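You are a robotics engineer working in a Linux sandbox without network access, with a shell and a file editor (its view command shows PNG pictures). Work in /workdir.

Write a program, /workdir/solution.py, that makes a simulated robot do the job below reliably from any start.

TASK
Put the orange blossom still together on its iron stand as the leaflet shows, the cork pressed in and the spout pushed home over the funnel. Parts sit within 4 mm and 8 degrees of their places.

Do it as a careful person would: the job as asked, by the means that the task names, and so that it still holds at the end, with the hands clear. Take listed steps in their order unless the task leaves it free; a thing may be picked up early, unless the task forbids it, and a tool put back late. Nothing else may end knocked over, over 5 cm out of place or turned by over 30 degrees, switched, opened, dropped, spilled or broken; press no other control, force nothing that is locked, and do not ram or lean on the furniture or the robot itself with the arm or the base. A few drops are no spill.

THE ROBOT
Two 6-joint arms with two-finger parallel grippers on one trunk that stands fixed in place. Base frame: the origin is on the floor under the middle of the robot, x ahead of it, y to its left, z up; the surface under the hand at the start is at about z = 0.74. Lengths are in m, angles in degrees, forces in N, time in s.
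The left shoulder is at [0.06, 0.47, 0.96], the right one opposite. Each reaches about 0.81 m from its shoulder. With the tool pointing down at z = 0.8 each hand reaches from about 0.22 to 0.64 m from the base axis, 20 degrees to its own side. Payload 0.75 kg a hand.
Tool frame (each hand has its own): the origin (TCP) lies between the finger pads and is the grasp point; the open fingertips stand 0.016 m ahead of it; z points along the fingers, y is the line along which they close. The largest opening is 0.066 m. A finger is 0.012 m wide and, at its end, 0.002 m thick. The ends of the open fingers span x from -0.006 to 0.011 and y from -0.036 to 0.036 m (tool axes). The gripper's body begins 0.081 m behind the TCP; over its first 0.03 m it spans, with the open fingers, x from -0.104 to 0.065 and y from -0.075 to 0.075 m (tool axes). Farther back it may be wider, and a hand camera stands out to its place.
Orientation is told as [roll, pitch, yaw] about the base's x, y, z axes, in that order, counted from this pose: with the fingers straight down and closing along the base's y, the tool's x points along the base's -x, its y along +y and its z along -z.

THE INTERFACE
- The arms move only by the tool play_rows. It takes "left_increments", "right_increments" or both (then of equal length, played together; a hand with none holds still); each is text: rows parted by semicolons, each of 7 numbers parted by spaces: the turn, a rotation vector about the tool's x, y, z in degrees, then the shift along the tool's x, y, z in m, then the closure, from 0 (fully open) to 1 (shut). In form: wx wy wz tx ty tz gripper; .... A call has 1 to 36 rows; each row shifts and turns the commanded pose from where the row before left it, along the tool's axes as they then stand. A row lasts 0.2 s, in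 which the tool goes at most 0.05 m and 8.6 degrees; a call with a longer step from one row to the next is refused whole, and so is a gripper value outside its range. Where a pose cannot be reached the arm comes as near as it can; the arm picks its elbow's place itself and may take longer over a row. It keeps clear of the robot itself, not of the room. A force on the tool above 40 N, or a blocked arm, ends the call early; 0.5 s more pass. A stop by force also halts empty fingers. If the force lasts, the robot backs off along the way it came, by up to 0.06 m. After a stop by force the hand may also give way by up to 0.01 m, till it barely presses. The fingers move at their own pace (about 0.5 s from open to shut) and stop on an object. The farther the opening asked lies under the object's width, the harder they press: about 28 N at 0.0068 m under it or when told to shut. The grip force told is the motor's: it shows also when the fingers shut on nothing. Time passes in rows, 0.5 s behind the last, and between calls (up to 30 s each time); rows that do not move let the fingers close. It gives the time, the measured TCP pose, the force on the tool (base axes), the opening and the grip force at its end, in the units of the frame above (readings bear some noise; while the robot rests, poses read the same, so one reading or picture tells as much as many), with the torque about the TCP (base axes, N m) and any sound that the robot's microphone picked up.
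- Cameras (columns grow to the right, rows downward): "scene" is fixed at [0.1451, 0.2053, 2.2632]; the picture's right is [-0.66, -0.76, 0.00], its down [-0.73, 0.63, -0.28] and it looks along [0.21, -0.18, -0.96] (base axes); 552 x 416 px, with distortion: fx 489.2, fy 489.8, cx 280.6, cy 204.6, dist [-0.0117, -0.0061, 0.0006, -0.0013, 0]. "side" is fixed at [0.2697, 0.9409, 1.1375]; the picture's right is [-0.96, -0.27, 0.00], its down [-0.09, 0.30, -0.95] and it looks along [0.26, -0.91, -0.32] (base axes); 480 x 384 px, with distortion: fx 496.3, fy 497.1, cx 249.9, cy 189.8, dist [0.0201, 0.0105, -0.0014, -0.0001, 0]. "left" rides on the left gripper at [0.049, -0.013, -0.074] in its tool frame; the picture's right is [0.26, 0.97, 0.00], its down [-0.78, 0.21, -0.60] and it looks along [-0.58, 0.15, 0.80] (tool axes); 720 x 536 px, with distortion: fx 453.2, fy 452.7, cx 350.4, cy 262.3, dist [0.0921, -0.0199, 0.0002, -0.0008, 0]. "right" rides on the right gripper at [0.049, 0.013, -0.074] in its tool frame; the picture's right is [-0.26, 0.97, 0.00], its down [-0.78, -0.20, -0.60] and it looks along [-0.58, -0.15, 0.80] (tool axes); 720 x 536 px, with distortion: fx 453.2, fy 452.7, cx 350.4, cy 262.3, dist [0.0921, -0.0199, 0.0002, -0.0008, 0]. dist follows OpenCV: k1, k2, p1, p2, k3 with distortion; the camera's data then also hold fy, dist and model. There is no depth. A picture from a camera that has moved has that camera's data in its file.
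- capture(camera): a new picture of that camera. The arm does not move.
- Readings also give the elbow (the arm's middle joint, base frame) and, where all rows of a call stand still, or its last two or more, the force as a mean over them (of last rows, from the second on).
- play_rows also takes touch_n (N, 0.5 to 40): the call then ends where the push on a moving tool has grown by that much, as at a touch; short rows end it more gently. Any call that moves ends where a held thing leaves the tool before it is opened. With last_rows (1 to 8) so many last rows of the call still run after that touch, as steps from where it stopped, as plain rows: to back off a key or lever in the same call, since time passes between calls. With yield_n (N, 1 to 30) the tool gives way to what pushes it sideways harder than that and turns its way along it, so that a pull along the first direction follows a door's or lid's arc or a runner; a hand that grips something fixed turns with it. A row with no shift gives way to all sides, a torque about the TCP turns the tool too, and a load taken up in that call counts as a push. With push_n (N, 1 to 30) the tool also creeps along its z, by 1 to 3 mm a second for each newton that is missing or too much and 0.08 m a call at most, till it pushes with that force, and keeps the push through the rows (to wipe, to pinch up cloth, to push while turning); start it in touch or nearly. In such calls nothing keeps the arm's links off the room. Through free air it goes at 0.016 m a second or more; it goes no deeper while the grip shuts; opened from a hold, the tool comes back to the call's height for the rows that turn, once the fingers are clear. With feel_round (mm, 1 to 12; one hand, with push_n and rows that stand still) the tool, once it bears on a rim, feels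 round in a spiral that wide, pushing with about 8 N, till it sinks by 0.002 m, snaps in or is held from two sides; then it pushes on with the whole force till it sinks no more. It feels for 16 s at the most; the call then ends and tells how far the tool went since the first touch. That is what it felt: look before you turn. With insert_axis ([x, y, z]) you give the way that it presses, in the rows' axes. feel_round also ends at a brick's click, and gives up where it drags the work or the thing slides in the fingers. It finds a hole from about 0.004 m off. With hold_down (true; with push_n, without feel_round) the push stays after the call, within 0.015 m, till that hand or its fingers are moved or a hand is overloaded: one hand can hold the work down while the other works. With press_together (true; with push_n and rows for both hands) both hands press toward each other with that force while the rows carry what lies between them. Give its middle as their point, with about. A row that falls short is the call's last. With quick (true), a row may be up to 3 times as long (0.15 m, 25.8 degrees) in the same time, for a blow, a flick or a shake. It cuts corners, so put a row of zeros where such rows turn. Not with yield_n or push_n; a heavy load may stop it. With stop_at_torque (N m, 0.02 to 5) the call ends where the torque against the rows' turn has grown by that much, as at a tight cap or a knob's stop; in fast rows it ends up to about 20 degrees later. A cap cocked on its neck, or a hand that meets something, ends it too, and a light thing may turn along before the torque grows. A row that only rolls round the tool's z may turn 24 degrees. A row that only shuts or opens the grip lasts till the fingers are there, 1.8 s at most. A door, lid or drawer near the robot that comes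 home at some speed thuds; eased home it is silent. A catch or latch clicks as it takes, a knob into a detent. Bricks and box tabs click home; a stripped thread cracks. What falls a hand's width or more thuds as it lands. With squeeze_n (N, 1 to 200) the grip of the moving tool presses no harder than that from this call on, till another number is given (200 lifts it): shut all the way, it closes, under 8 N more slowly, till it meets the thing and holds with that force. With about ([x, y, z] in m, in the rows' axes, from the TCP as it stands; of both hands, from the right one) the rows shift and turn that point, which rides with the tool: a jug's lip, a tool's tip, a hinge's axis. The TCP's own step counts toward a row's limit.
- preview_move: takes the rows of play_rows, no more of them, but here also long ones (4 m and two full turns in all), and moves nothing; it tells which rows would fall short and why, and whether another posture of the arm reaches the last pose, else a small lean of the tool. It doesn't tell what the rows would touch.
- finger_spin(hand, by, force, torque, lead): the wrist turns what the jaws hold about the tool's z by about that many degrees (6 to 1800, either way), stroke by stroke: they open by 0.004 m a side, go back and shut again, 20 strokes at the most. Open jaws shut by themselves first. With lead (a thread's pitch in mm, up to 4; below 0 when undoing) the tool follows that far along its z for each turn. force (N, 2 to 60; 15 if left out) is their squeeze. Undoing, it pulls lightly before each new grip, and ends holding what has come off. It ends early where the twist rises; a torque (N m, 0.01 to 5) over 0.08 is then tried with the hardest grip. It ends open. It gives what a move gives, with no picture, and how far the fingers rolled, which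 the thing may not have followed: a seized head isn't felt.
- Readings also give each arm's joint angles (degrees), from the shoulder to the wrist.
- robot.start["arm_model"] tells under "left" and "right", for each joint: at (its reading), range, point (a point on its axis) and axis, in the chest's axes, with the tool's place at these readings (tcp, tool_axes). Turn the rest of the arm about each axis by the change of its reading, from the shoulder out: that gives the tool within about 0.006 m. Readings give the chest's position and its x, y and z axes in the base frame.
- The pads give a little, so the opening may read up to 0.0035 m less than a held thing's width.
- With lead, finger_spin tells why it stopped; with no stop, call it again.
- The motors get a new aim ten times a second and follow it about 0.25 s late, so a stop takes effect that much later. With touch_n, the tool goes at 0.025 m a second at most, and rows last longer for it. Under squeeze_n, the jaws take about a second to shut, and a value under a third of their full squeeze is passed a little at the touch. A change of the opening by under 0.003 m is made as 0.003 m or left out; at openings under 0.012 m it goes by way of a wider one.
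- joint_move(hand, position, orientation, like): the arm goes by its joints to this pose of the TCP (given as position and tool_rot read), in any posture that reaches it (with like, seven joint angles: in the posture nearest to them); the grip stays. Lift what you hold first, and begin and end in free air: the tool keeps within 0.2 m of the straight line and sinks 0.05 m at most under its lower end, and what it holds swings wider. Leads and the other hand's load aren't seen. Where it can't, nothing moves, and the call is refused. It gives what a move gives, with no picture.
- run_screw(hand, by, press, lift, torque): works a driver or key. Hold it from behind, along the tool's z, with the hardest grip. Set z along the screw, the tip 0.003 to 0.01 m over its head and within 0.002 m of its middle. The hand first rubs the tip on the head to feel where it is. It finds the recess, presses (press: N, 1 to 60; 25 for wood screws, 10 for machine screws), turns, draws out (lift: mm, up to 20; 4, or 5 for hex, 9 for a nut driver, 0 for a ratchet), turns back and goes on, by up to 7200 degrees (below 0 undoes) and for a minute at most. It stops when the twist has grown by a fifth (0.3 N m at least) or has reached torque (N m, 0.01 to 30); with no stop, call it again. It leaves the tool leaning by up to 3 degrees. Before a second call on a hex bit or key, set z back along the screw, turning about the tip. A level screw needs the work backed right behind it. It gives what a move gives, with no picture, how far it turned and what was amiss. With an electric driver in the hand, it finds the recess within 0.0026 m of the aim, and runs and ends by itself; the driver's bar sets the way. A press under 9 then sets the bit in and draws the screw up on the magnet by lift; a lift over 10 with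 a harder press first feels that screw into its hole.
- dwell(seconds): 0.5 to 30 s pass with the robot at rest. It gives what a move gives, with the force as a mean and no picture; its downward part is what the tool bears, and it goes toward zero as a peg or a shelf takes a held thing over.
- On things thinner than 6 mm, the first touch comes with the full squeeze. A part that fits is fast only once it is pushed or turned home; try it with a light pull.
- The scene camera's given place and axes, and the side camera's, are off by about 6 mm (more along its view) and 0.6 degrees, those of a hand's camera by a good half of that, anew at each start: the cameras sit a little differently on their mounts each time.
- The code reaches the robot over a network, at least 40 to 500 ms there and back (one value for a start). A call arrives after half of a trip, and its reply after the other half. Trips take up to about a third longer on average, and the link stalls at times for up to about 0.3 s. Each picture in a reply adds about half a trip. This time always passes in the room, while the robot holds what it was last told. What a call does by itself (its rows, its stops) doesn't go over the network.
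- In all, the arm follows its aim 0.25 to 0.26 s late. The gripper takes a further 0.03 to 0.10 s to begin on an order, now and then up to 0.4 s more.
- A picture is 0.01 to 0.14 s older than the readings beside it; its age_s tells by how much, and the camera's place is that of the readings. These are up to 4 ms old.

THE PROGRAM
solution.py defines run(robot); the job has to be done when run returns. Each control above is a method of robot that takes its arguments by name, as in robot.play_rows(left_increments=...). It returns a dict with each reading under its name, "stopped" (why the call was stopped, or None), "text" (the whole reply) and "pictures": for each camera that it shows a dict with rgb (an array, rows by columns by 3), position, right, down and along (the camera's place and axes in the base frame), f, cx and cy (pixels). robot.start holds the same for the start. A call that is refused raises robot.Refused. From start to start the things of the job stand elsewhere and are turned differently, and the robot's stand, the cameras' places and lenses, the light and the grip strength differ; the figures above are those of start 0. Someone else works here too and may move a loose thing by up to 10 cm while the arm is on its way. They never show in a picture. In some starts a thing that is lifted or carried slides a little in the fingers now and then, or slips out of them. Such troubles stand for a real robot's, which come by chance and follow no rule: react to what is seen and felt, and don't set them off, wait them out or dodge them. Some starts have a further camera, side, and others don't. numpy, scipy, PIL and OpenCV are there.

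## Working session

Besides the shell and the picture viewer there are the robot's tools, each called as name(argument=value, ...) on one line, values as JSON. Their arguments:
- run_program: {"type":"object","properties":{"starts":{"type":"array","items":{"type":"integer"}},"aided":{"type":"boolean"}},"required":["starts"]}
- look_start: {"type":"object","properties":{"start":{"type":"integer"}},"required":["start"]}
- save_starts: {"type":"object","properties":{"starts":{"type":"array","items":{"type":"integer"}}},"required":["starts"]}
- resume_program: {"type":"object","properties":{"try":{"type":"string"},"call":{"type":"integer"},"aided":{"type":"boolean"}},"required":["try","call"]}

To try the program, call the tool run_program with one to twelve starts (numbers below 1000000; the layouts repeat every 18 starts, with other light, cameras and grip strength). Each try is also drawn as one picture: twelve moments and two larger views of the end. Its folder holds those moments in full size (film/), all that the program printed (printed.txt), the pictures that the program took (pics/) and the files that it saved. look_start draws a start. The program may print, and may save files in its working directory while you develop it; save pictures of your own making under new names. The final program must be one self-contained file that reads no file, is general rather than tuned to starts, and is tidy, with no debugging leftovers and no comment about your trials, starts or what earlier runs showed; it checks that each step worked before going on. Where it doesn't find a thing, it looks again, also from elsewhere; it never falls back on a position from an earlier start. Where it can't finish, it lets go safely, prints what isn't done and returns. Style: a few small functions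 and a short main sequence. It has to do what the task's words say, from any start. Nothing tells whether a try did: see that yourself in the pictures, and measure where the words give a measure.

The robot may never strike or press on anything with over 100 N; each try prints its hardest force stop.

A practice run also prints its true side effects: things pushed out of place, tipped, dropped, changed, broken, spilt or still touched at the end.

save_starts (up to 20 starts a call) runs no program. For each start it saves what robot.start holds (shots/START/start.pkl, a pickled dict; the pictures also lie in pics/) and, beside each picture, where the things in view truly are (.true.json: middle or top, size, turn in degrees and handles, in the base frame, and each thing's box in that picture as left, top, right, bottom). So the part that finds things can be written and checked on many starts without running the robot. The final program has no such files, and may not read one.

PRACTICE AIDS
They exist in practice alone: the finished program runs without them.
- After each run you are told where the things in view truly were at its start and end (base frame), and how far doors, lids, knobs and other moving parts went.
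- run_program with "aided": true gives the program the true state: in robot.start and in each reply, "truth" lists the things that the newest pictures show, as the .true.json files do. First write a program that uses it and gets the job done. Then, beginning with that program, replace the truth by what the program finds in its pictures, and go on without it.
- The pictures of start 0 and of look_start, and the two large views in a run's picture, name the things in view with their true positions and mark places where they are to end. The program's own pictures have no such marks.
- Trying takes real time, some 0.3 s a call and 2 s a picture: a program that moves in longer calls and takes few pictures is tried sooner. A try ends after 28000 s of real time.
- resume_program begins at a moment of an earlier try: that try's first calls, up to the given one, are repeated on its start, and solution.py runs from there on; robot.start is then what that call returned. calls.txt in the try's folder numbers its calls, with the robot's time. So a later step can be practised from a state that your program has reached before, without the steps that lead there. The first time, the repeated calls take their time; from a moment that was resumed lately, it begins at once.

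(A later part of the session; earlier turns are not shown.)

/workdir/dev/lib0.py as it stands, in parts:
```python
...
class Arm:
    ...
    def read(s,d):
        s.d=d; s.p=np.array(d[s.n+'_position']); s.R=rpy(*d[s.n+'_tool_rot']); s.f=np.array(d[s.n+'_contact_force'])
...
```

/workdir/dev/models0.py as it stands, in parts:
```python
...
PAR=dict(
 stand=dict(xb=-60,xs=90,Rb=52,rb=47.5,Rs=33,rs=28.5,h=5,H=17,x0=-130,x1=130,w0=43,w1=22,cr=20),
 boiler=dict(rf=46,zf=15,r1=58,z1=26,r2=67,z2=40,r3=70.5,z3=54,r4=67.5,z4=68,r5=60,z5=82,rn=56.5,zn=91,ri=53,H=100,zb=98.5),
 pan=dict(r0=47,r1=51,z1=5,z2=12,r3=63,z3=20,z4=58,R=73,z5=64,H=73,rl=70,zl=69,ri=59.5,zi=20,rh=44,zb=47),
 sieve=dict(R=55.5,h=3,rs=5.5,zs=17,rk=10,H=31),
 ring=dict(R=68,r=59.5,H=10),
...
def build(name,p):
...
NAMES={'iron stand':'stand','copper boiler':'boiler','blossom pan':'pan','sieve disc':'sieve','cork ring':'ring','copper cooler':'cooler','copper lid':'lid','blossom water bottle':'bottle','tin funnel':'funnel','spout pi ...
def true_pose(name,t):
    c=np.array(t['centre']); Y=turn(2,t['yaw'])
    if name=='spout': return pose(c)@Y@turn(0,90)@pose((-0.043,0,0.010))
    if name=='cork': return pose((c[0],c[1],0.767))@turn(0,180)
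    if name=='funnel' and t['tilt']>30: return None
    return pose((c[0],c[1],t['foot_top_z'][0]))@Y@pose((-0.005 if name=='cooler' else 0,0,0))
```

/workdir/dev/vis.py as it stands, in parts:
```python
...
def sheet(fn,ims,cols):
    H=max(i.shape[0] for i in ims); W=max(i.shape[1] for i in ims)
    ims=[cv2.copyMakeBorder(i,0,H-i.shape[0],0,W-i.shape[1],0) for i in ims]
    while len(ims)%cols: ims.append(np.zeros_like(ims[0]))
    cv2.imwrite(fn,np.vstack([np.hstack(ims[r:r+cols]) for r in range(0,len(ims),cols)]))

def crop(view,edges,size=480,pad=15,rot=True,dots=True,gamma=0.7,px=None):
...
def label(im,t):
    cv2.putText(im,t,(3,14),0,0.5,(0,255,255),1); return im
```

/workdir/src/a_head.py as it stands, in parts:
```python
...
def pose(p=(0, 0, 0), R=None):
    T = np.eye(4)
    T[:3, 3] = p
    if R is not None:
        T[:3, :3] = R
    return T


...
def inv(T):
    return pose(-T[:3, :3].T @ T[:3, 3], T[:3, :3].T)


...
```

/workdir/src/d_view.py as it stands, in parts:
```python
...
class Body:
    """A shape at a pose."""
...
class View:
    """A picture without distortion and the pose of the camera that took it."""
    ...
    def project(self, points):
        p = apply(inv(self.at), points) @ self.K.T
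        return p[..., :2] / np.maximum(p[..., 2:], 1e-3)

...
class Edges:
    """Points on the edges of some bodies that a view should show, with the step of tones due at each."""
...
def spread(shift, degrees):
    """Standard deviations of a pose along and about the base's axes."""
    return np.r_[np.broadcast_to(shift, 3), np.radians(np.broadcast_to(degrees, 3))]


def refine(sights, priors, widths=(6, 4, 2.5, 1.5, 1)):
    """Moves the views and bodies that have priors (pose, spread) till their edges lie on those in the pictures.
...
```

View /workdir/v/o1.png

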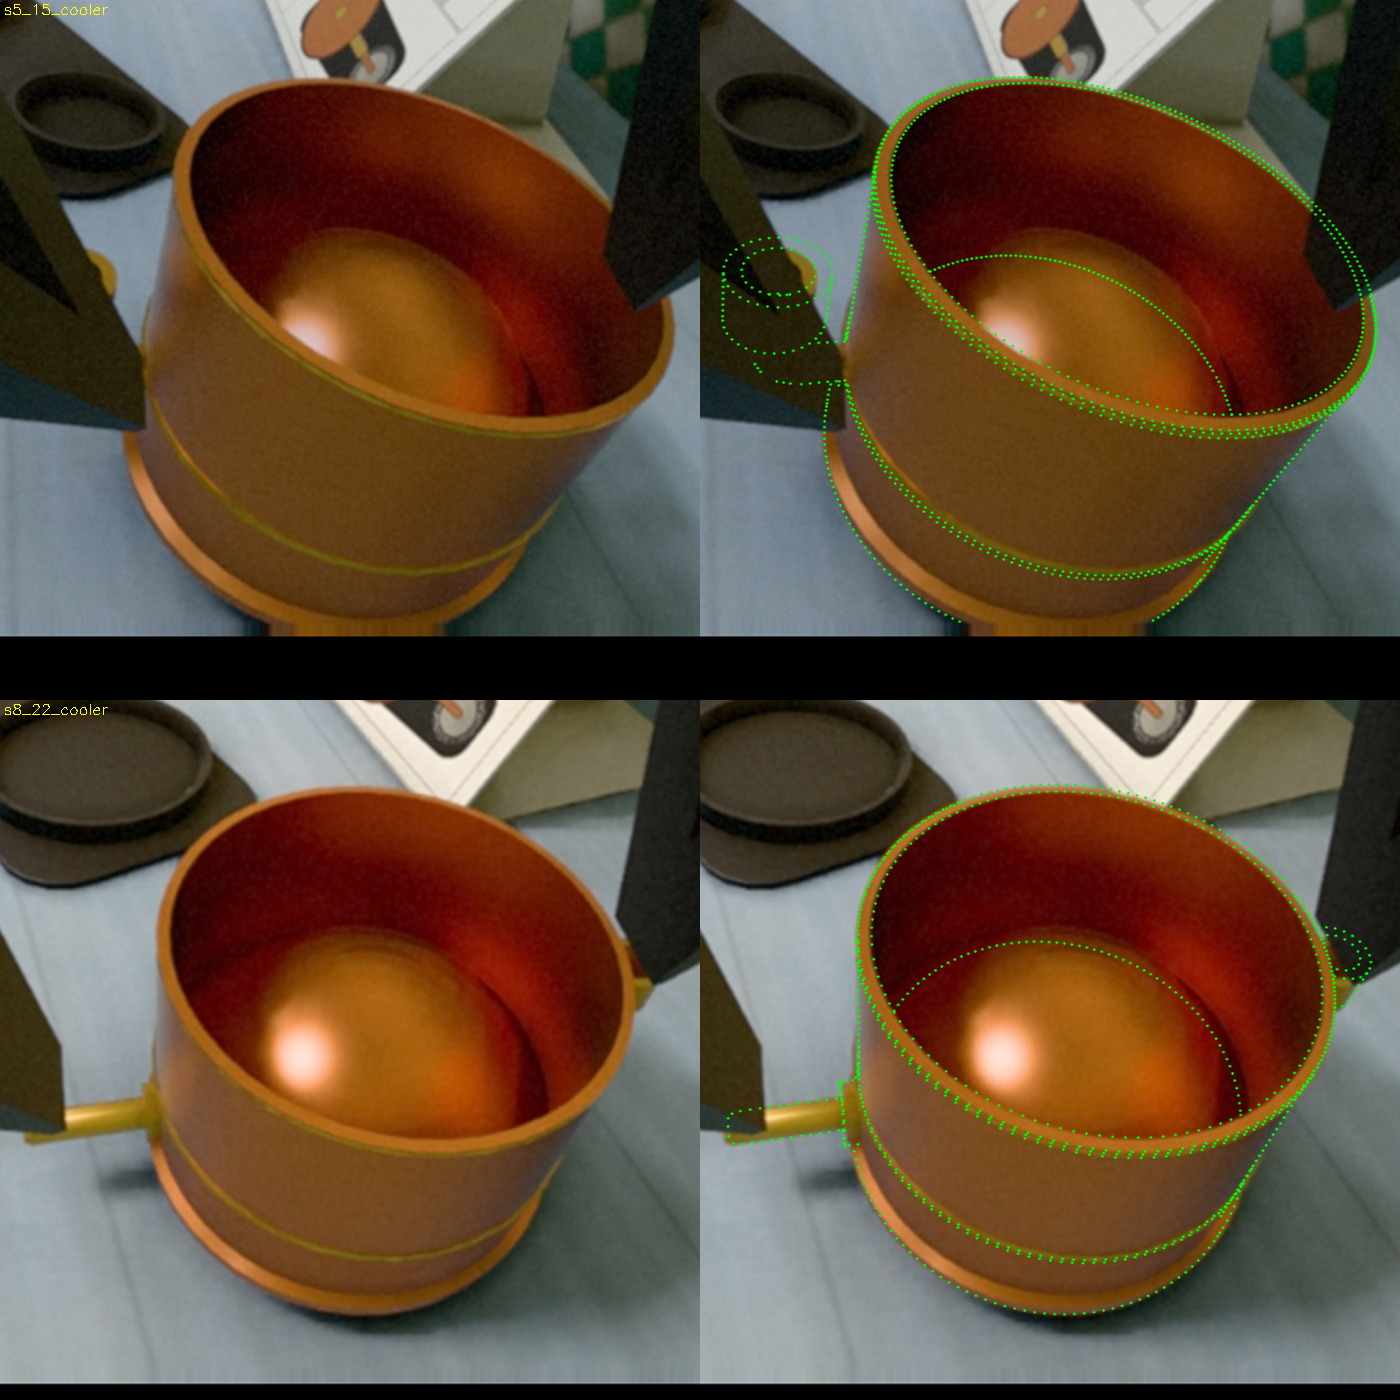

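View /workdir/v/o.png

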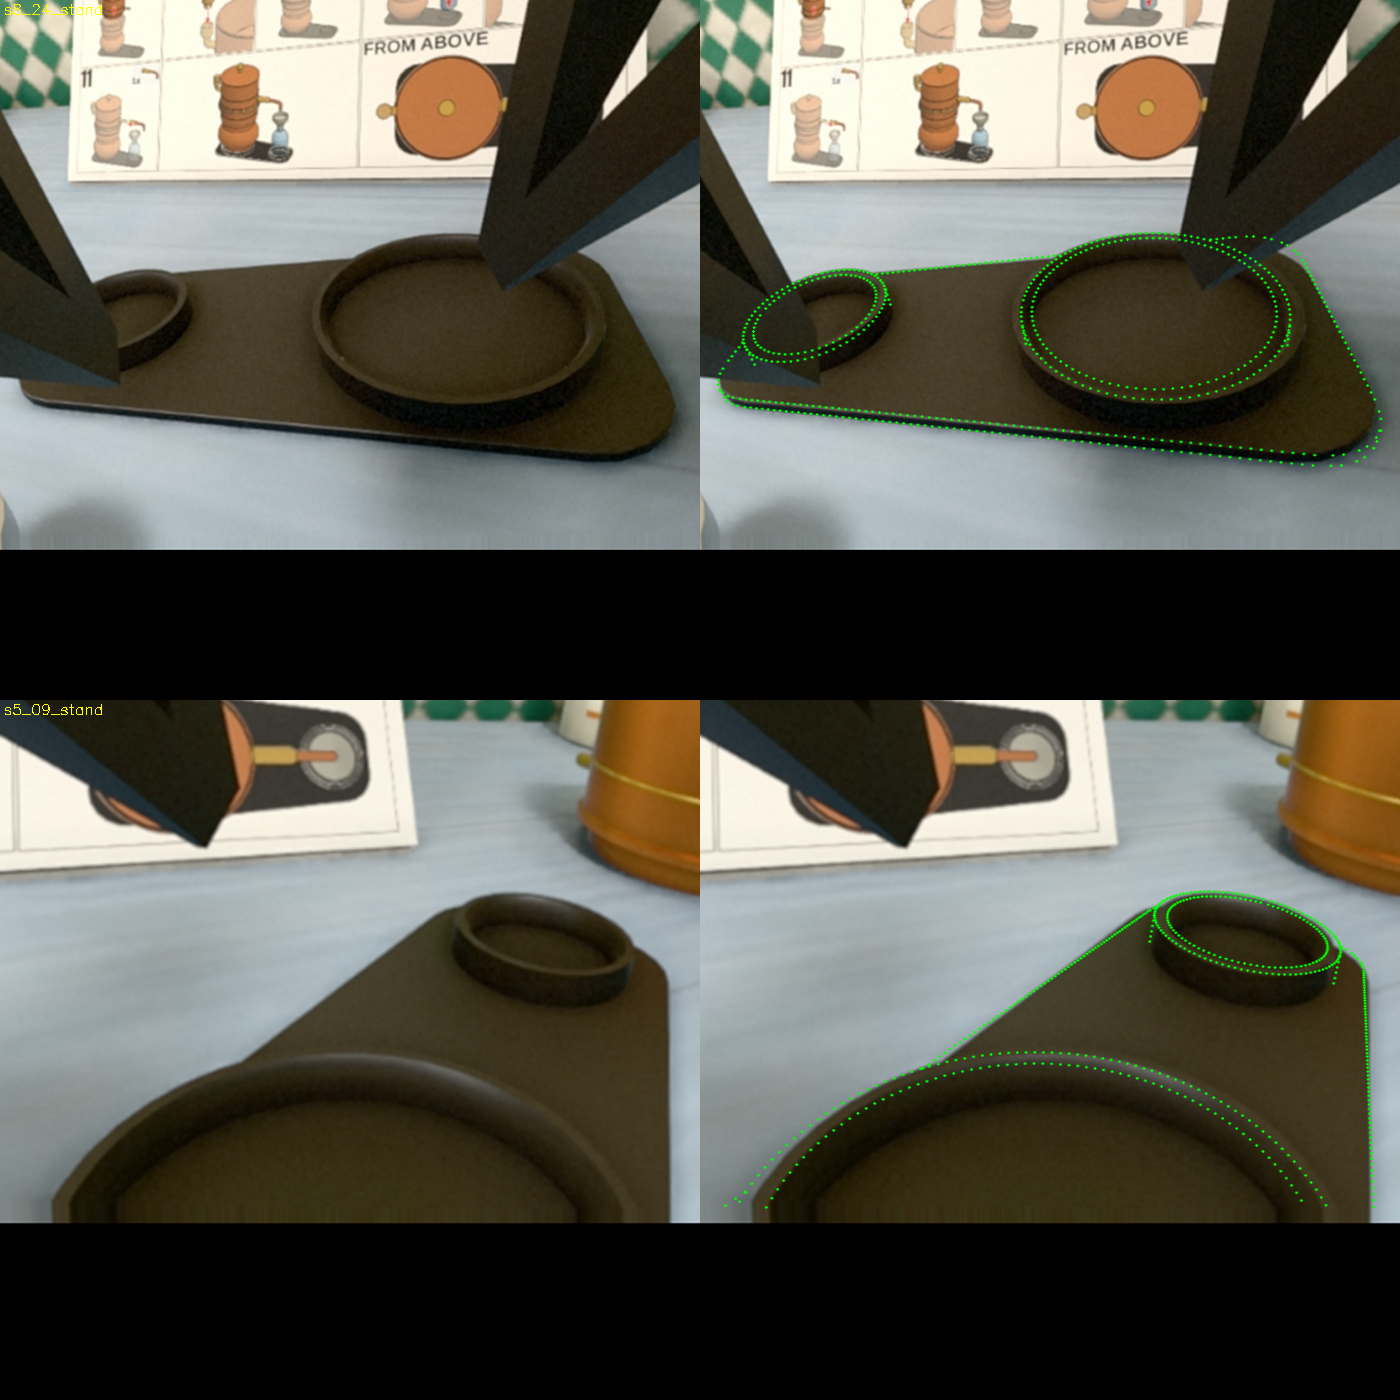

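```bash
cd /workdir && export OMP_NUM_THREADS=1 && cat > dev/t3.py <<'EOF'
exec(open('/workdir/dev/vis.py').read())
import sys,os
D=pickle.load(open('d/db.pkl','rb')); C=pickle.load(open('d/cams0.pkl','rb'))
SH={n:build(n,p) for n,p in PAR.items()}
ims=[]; S=int(os.environ.get('S',400)); both=int(os.environ.get('B',1))
for a in sys.argv[1:]:
    name,k=a.split(':'); k=[x for x in D if x.startswith(k)][0]
    e=D[k]; v=View(e['pic']); v.at=C[k]
    B={NAMES[t['name']]:Body(SH[NAMES[t['name']]],true_pose(NAMES[t['name']],t)) for t in e['truth'] if t['name'] in NAMES and true_pose(NAMES[t['name']],t) is not None}
    b=B.pop(name)
    refine([(v,[b],list(B.values()))],{b:(b.at,spread(0.003,(1,1,5)))},(4,2,1))
    E=Edges(v,[b],list(B.values()),apart=3)
    if both: ims.append(label(crop(v,E,S,dots=False),k))
    ims.append(crop(v,E,S))
sheet('v/o.png',ims,1600//S)
EOF
python3 dev/t3.py sieve:s8_06 sieve:s8_05 lid:s8_13 lid:s8_12 bottle:s8_19 bottle:s8_18 funnel:s8_11 funnel:s6_14; cp v/o.png v/o1.png; python3 dev/t3.py cork:s8_14 cork:s8_15 spout:s8_07 spout:s8_08 spout:s8_09 spout:s8_10 ring:s8_04 fblock:s8_17
```

```text
(no output)
```

View /workdir/v/o1.png

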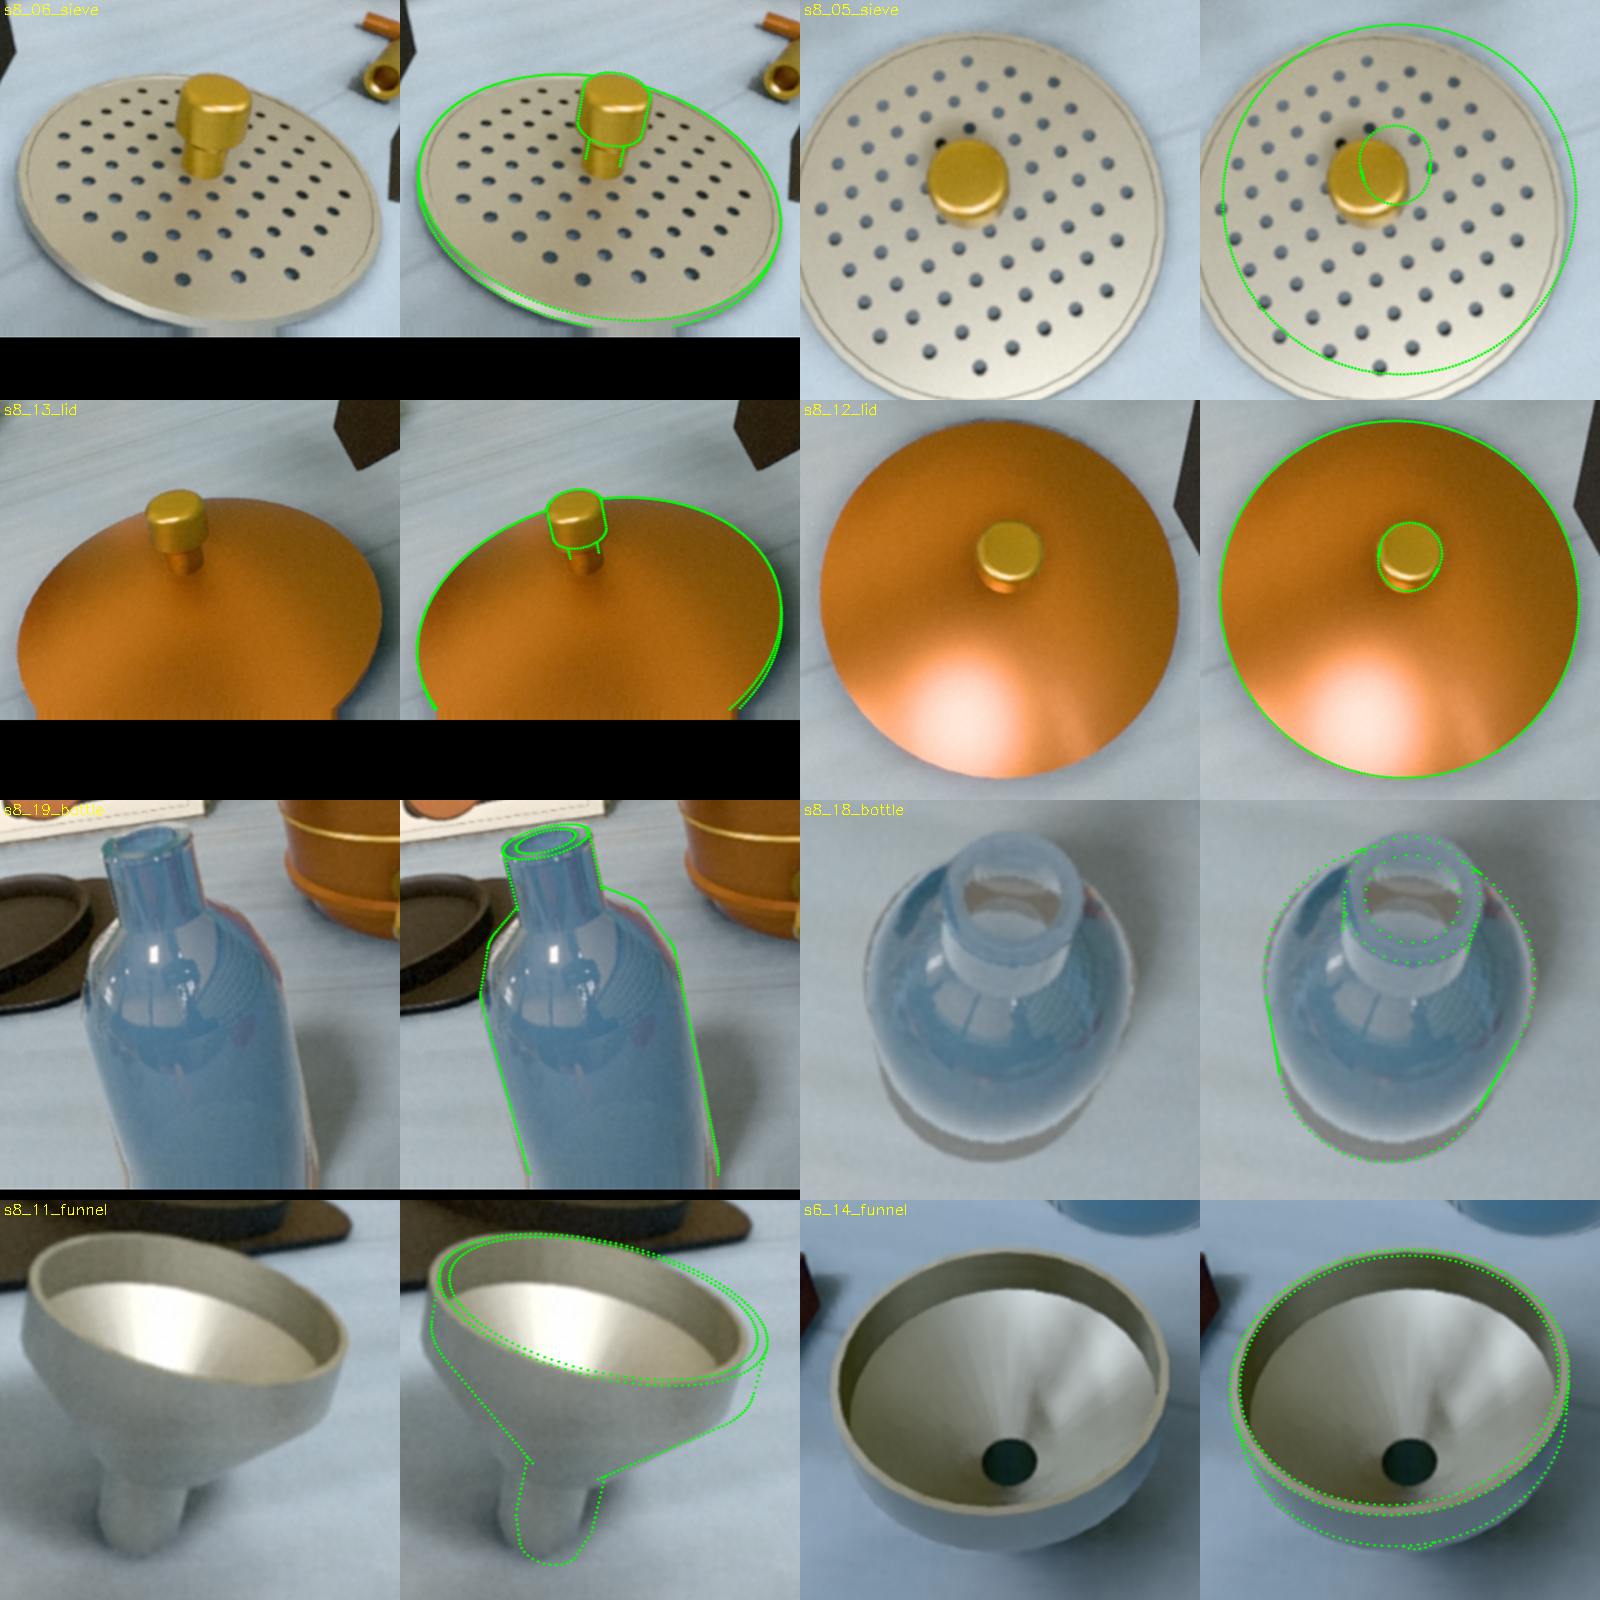

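View /workdir/v/o.png

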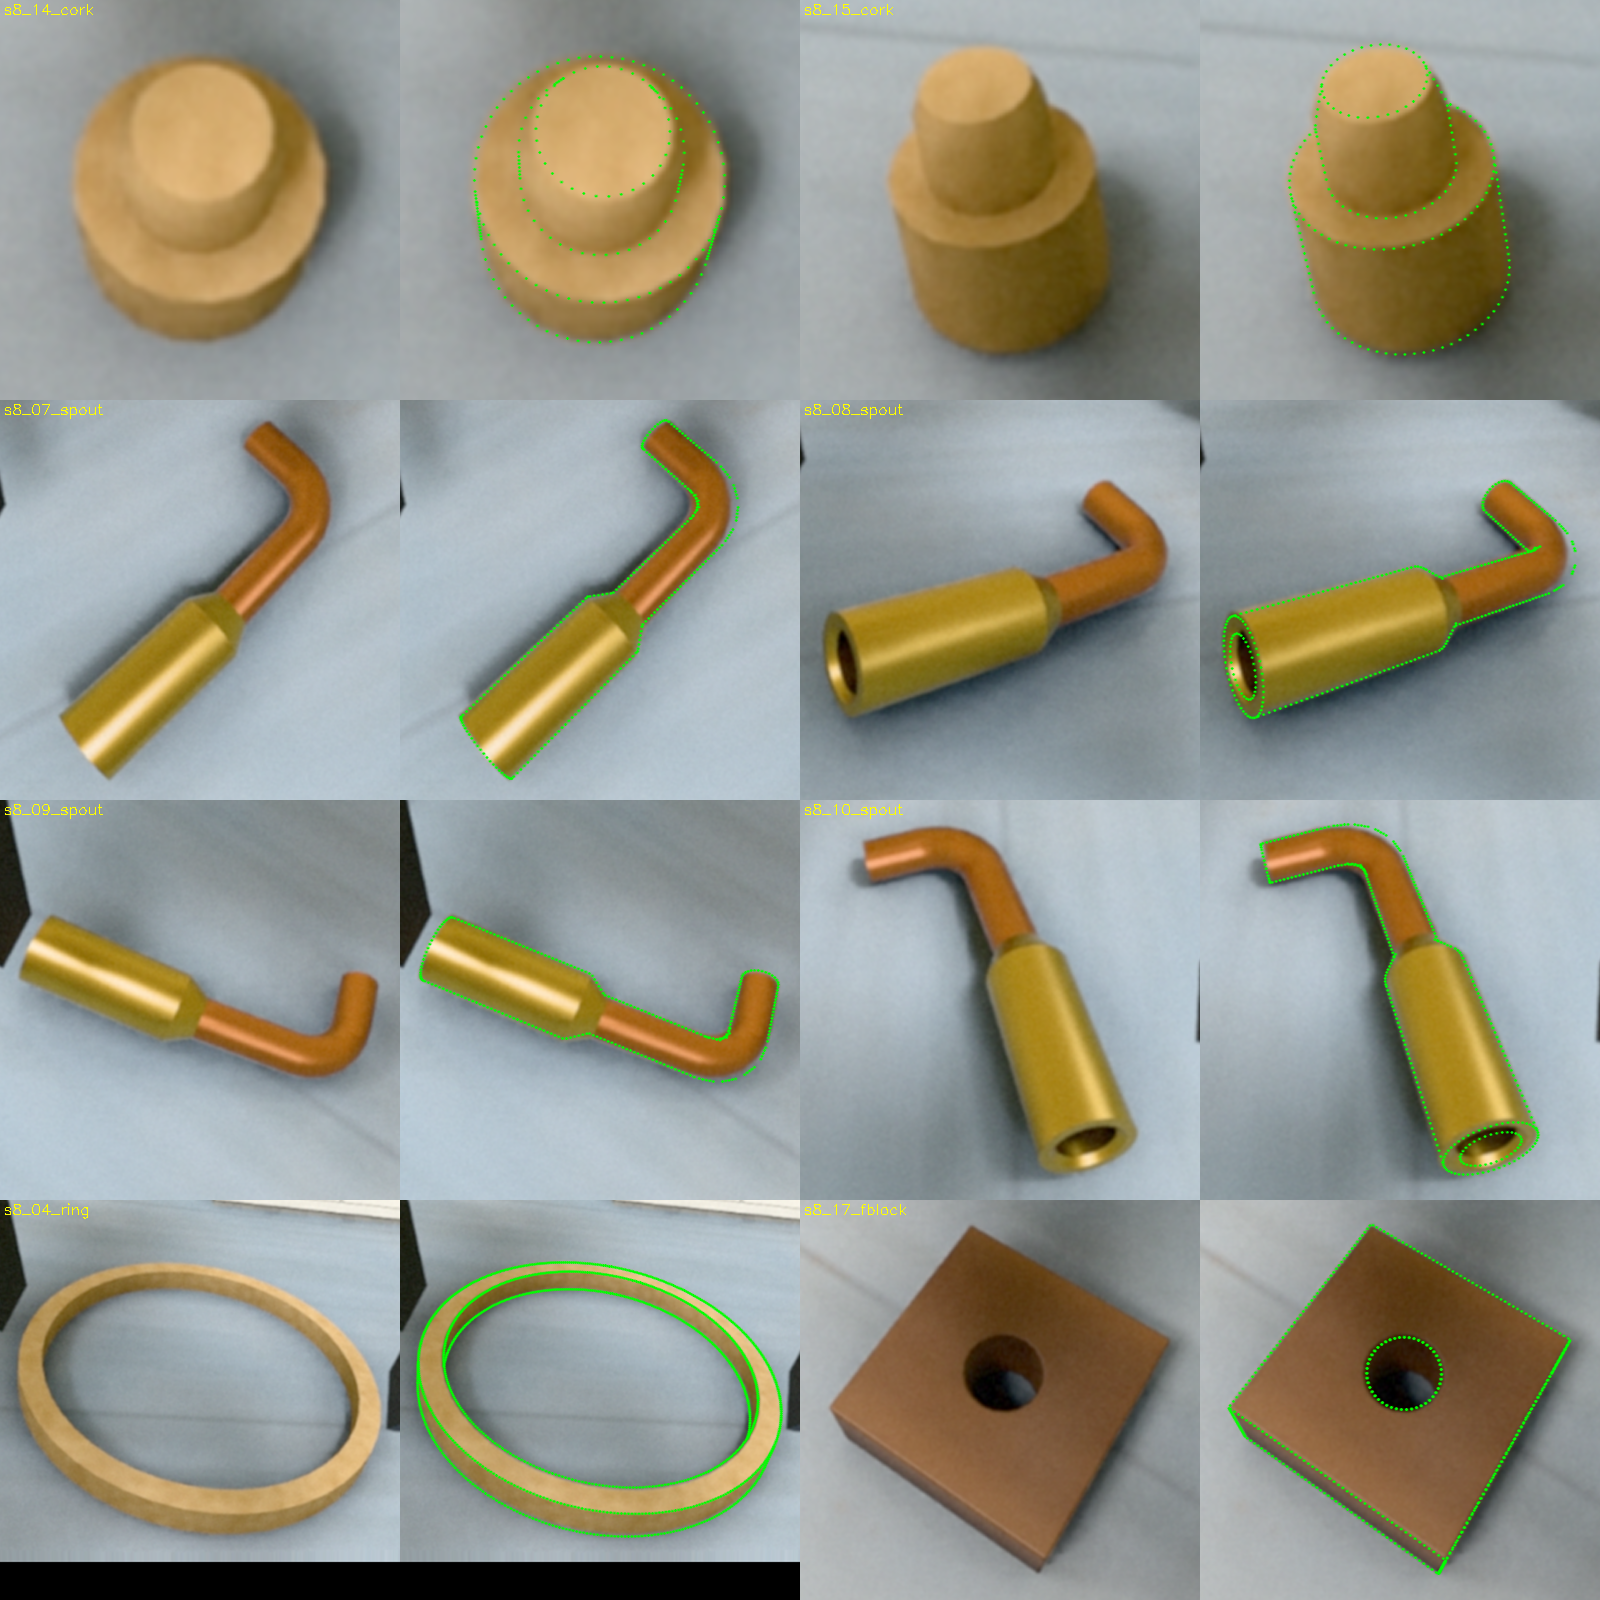

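```bash
cd /workdir && cat > dev/t4.py <<'EOF'
exec(open('/workdir/dev/vis.py').read())
D=pickle.load(open('d/db.pkl','rb'))
ims=[]
for k in ['s6_21_grip','s6_22_grip','s6_23_grip','s6_24_grip','s6_25_grip','s6_06_grip']:
    v=View(D[k]['pic']); im=np.clip(255*(v.rgb/255)**0.5,0,255).astype(np.uint8)[:,:,::-1].copy()
    for x in range(0,720,100): cv2.line(im,(x,0),(x,8),(0,255,255)); cv2.putText(im,str(x),(x+2,30),0,0.35,(0,255,255))
    for y in range(0,536,100): cv2.line(im,(0,y),(8,y),(0,255,255)); cv2.putText(im,str(y),(10,y+4),0,0.35,(0,255,255))
    ims.append(label(im,k+' %.4f'%D[k]['read'][D[k]['cam']+'_finger_gap']))
sheet('v/o.png',ims,2)
EOF
python3 dev/t4.py
```

```text
(no output)
```

View /workdir/v/o.png

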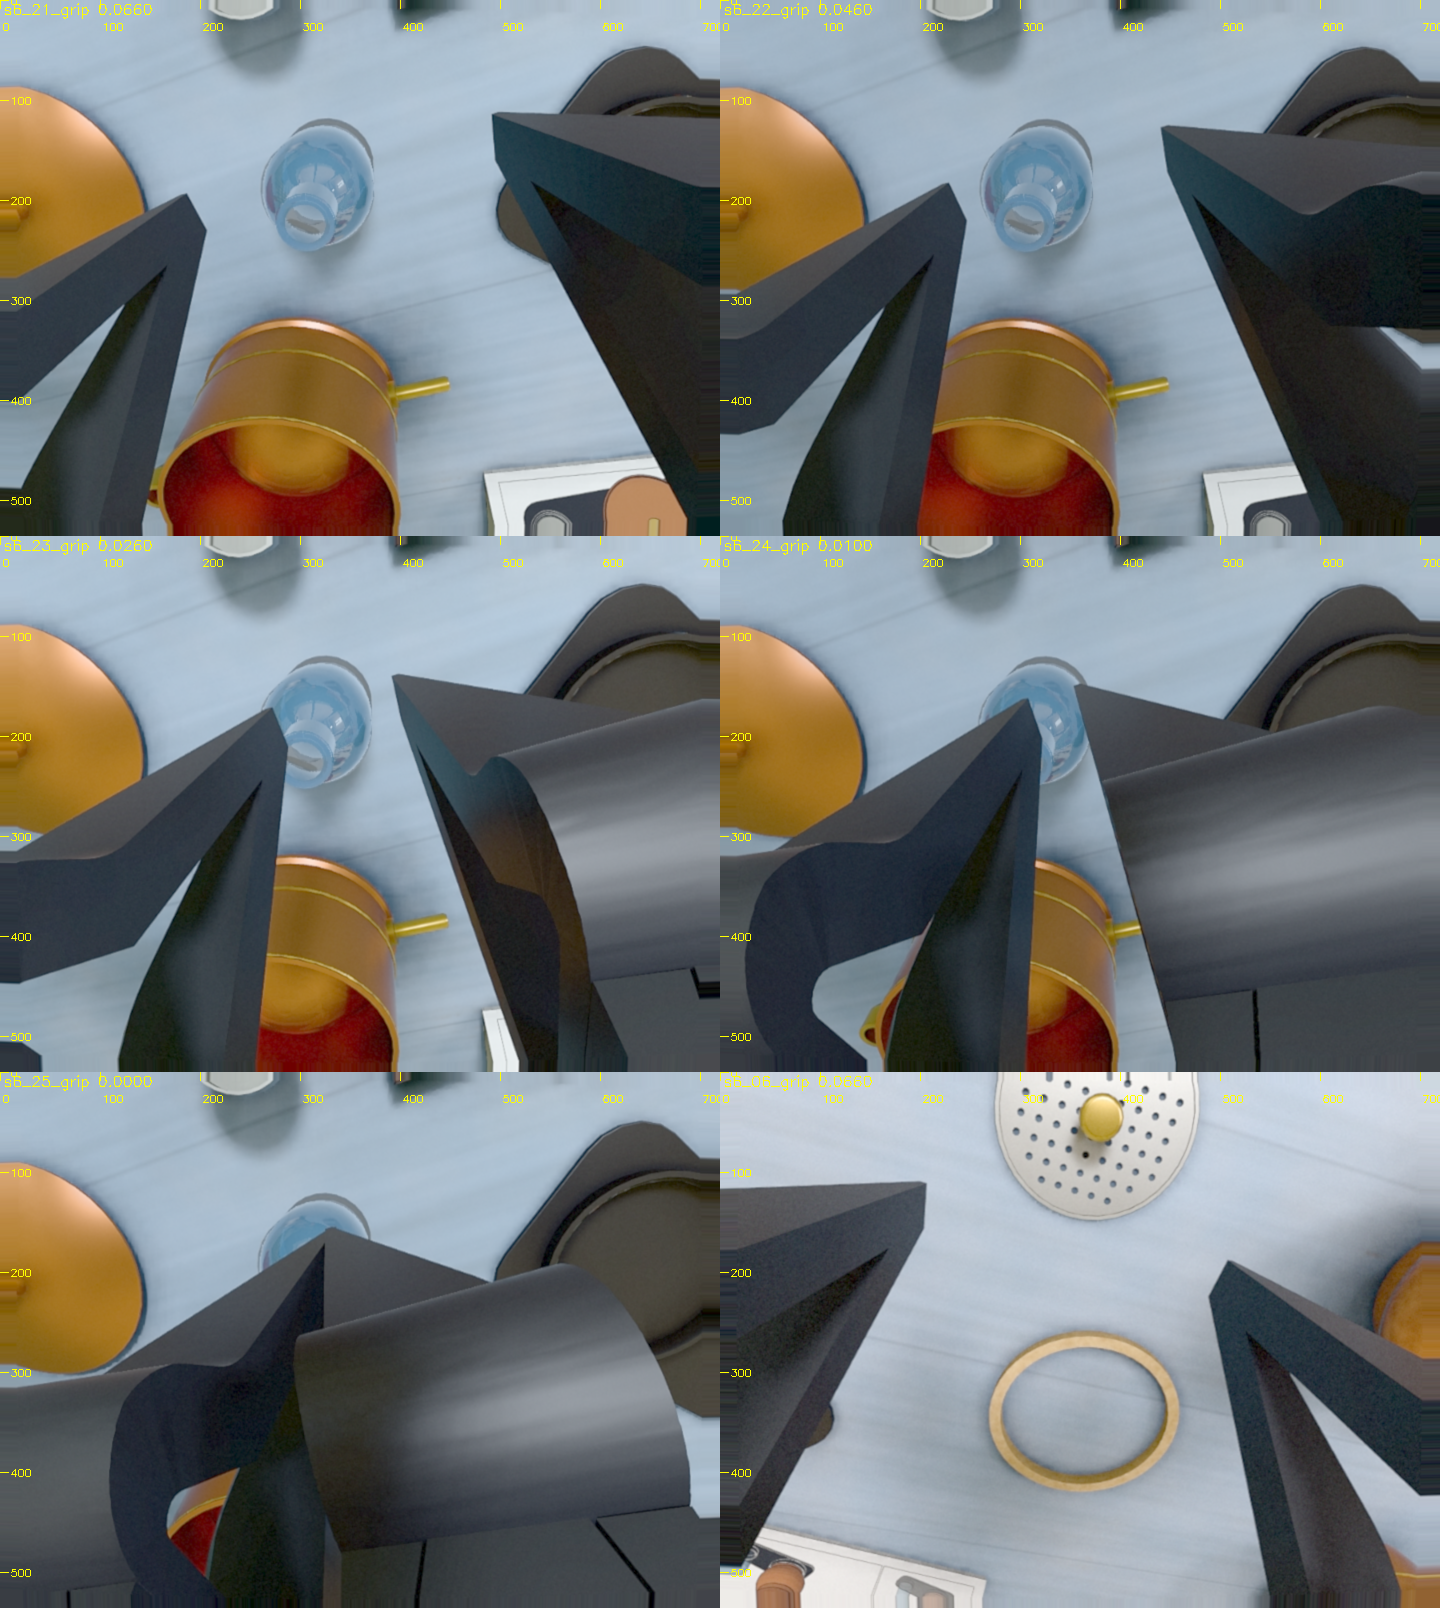

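```bash
cd /workdir && cat > dev/t5.py <<'EOF'
exec(open('/workdir/dev/vis.py').read())
from scipy.optimize import least_squares
D=pickle.load(open('d/db.pkl','rb'))
def toolpose(r,n): return pose(r[n+'_position'],Rotation.from_euler('xyz',r[n+'_tool_rot'],degrees=True).as_matrix()@np.diag([-1.,1,-1]))
np.set_printoptions(precision=4,suppress=True)
for k in ['s6_21_grip','s6_06_grip','s13_20_grip','s8_01_boiler']:
    e=D[k]; v=View(e['pic']); print(k,inv(toolpose(e['read'],e['cam']))@v.at, v.K[0,0],v.K[:2,2])
e=D['s6_21_grip']; v=View(e['pic']); v.at=inv(toolpose(e['read'],'right'))@v.at
def tri(obs):
    f=lambda p: np.concatenate([v.project(np.array([p[0],s*(g/2+p[1]),p[2]]))-uv for s,g,uv in obs])
    r=least_squares(f,[0,0,0]); print(r.x*1000,r.fun.round(1))
tri([(-1,.066,(187,195)),(-1,.026,(272,172)),(-1,.046,(228,183))])
tri([(1,.066,(492,113)),(1,.026,(392,139)),(1,.046,(441,126))])
tri([(-1,.066,(206,232)),(-1,.026,(287,208)),(-1,.046,(246,220))])
tri([(1,.066,(496,160)),(1,.026,(401,183)),(1,.046,(447,171))])
print('hole tip'); tri([(-1,.066,(166,267)),(-1,.026,(262,244)),(-1,.046,(213,256))])
print('neck'); tri([(1,.046,(590,214)),(1,.026,(472,240))])
print('bulge'); tri([(1,.026,(497,221)),(1,.01,(382,246)),(1,0,(297,264))])
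print('bulge low'); tri([(1,.026,(590,446)),(1,.01,(443,464)),(1,0,(340,479))])
EOF
python3 dev/t5.py
```

```text
s6_21_grip [[-0.2558 -0.7761 -0.5764  0.0484]
 [ 0.9667 -0.2051 -0.1528  0.0135]
 [ 0.0003 -0.5963  0.8027 -0.0741]
 [ 0.      0.      0.      1.    ]] 453.2 [350.4 262.3]
s6_06_grip [[ 0.2569 -0.7758 -0.5763  0.0488]
 [ 0.9664  0.206   0.1535 -0.0116]
 [-0.0004 -0.5964  0.8027 -0.0732]
 [ 0.      0.      0.      1.    ]] 453.2 [350.4 262.3]
s13_20_grip [[-0.2557 -0.7749 -0.5781  0.0482]
 [ 0.9667 -0.2059 -0.1517  0.013 ]
 [-0.0015 -0.5976  0.8018 -0.0741]
 [ 0.      0.      0.      1.    ]] 453.2 [350.4 262.3]
s8_01_boiler [[ 0.2571 -0.7749 -0.5775  0.0491]
 [ 0.9664  0.2063  0.1533 -0.0141]
 [ 0.0003 -0.5975  0.8019 -0.0733]
 [ 0.      0.      0.      1.    ]] 453.2 [350.4 262.3]
[11.7997  0.5509 14.964 ] [-0.5 -1.  -0.1  0.6  0.6  0.4]
[12.8195 -0.2778 14.5329] [ 0.   0.3 -0.2 -0.5  0.1  0.1]
[ 2.6094  0.1903 14.1904] [-0.5 -2.4  0.6  2.3 -0.1  0.1]
[ 3.1084 -0.4235 13.7562] [-0.2  0.1 -0.3 -0.5  0.5  0.5]
hole tip
[ 6.1225  1.8822 -3.7982] [-0.2 -0.6  0.1  0.8  0.1 -0.2]
neck
[ 24.063    5.1691 -40.6492] [ 0.1  0.5 -0.1 -0.5]
bulge
[ 31.7244   5.7004 -49.8176] [ 2.6 -0.5 -7.3  1.4  4.7 -0.9]
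bulge low
[ 24.8322   6.9402 -61.1667] [ 2.5 -1.4 -7.6  2.1  5.1 -0.6]
```

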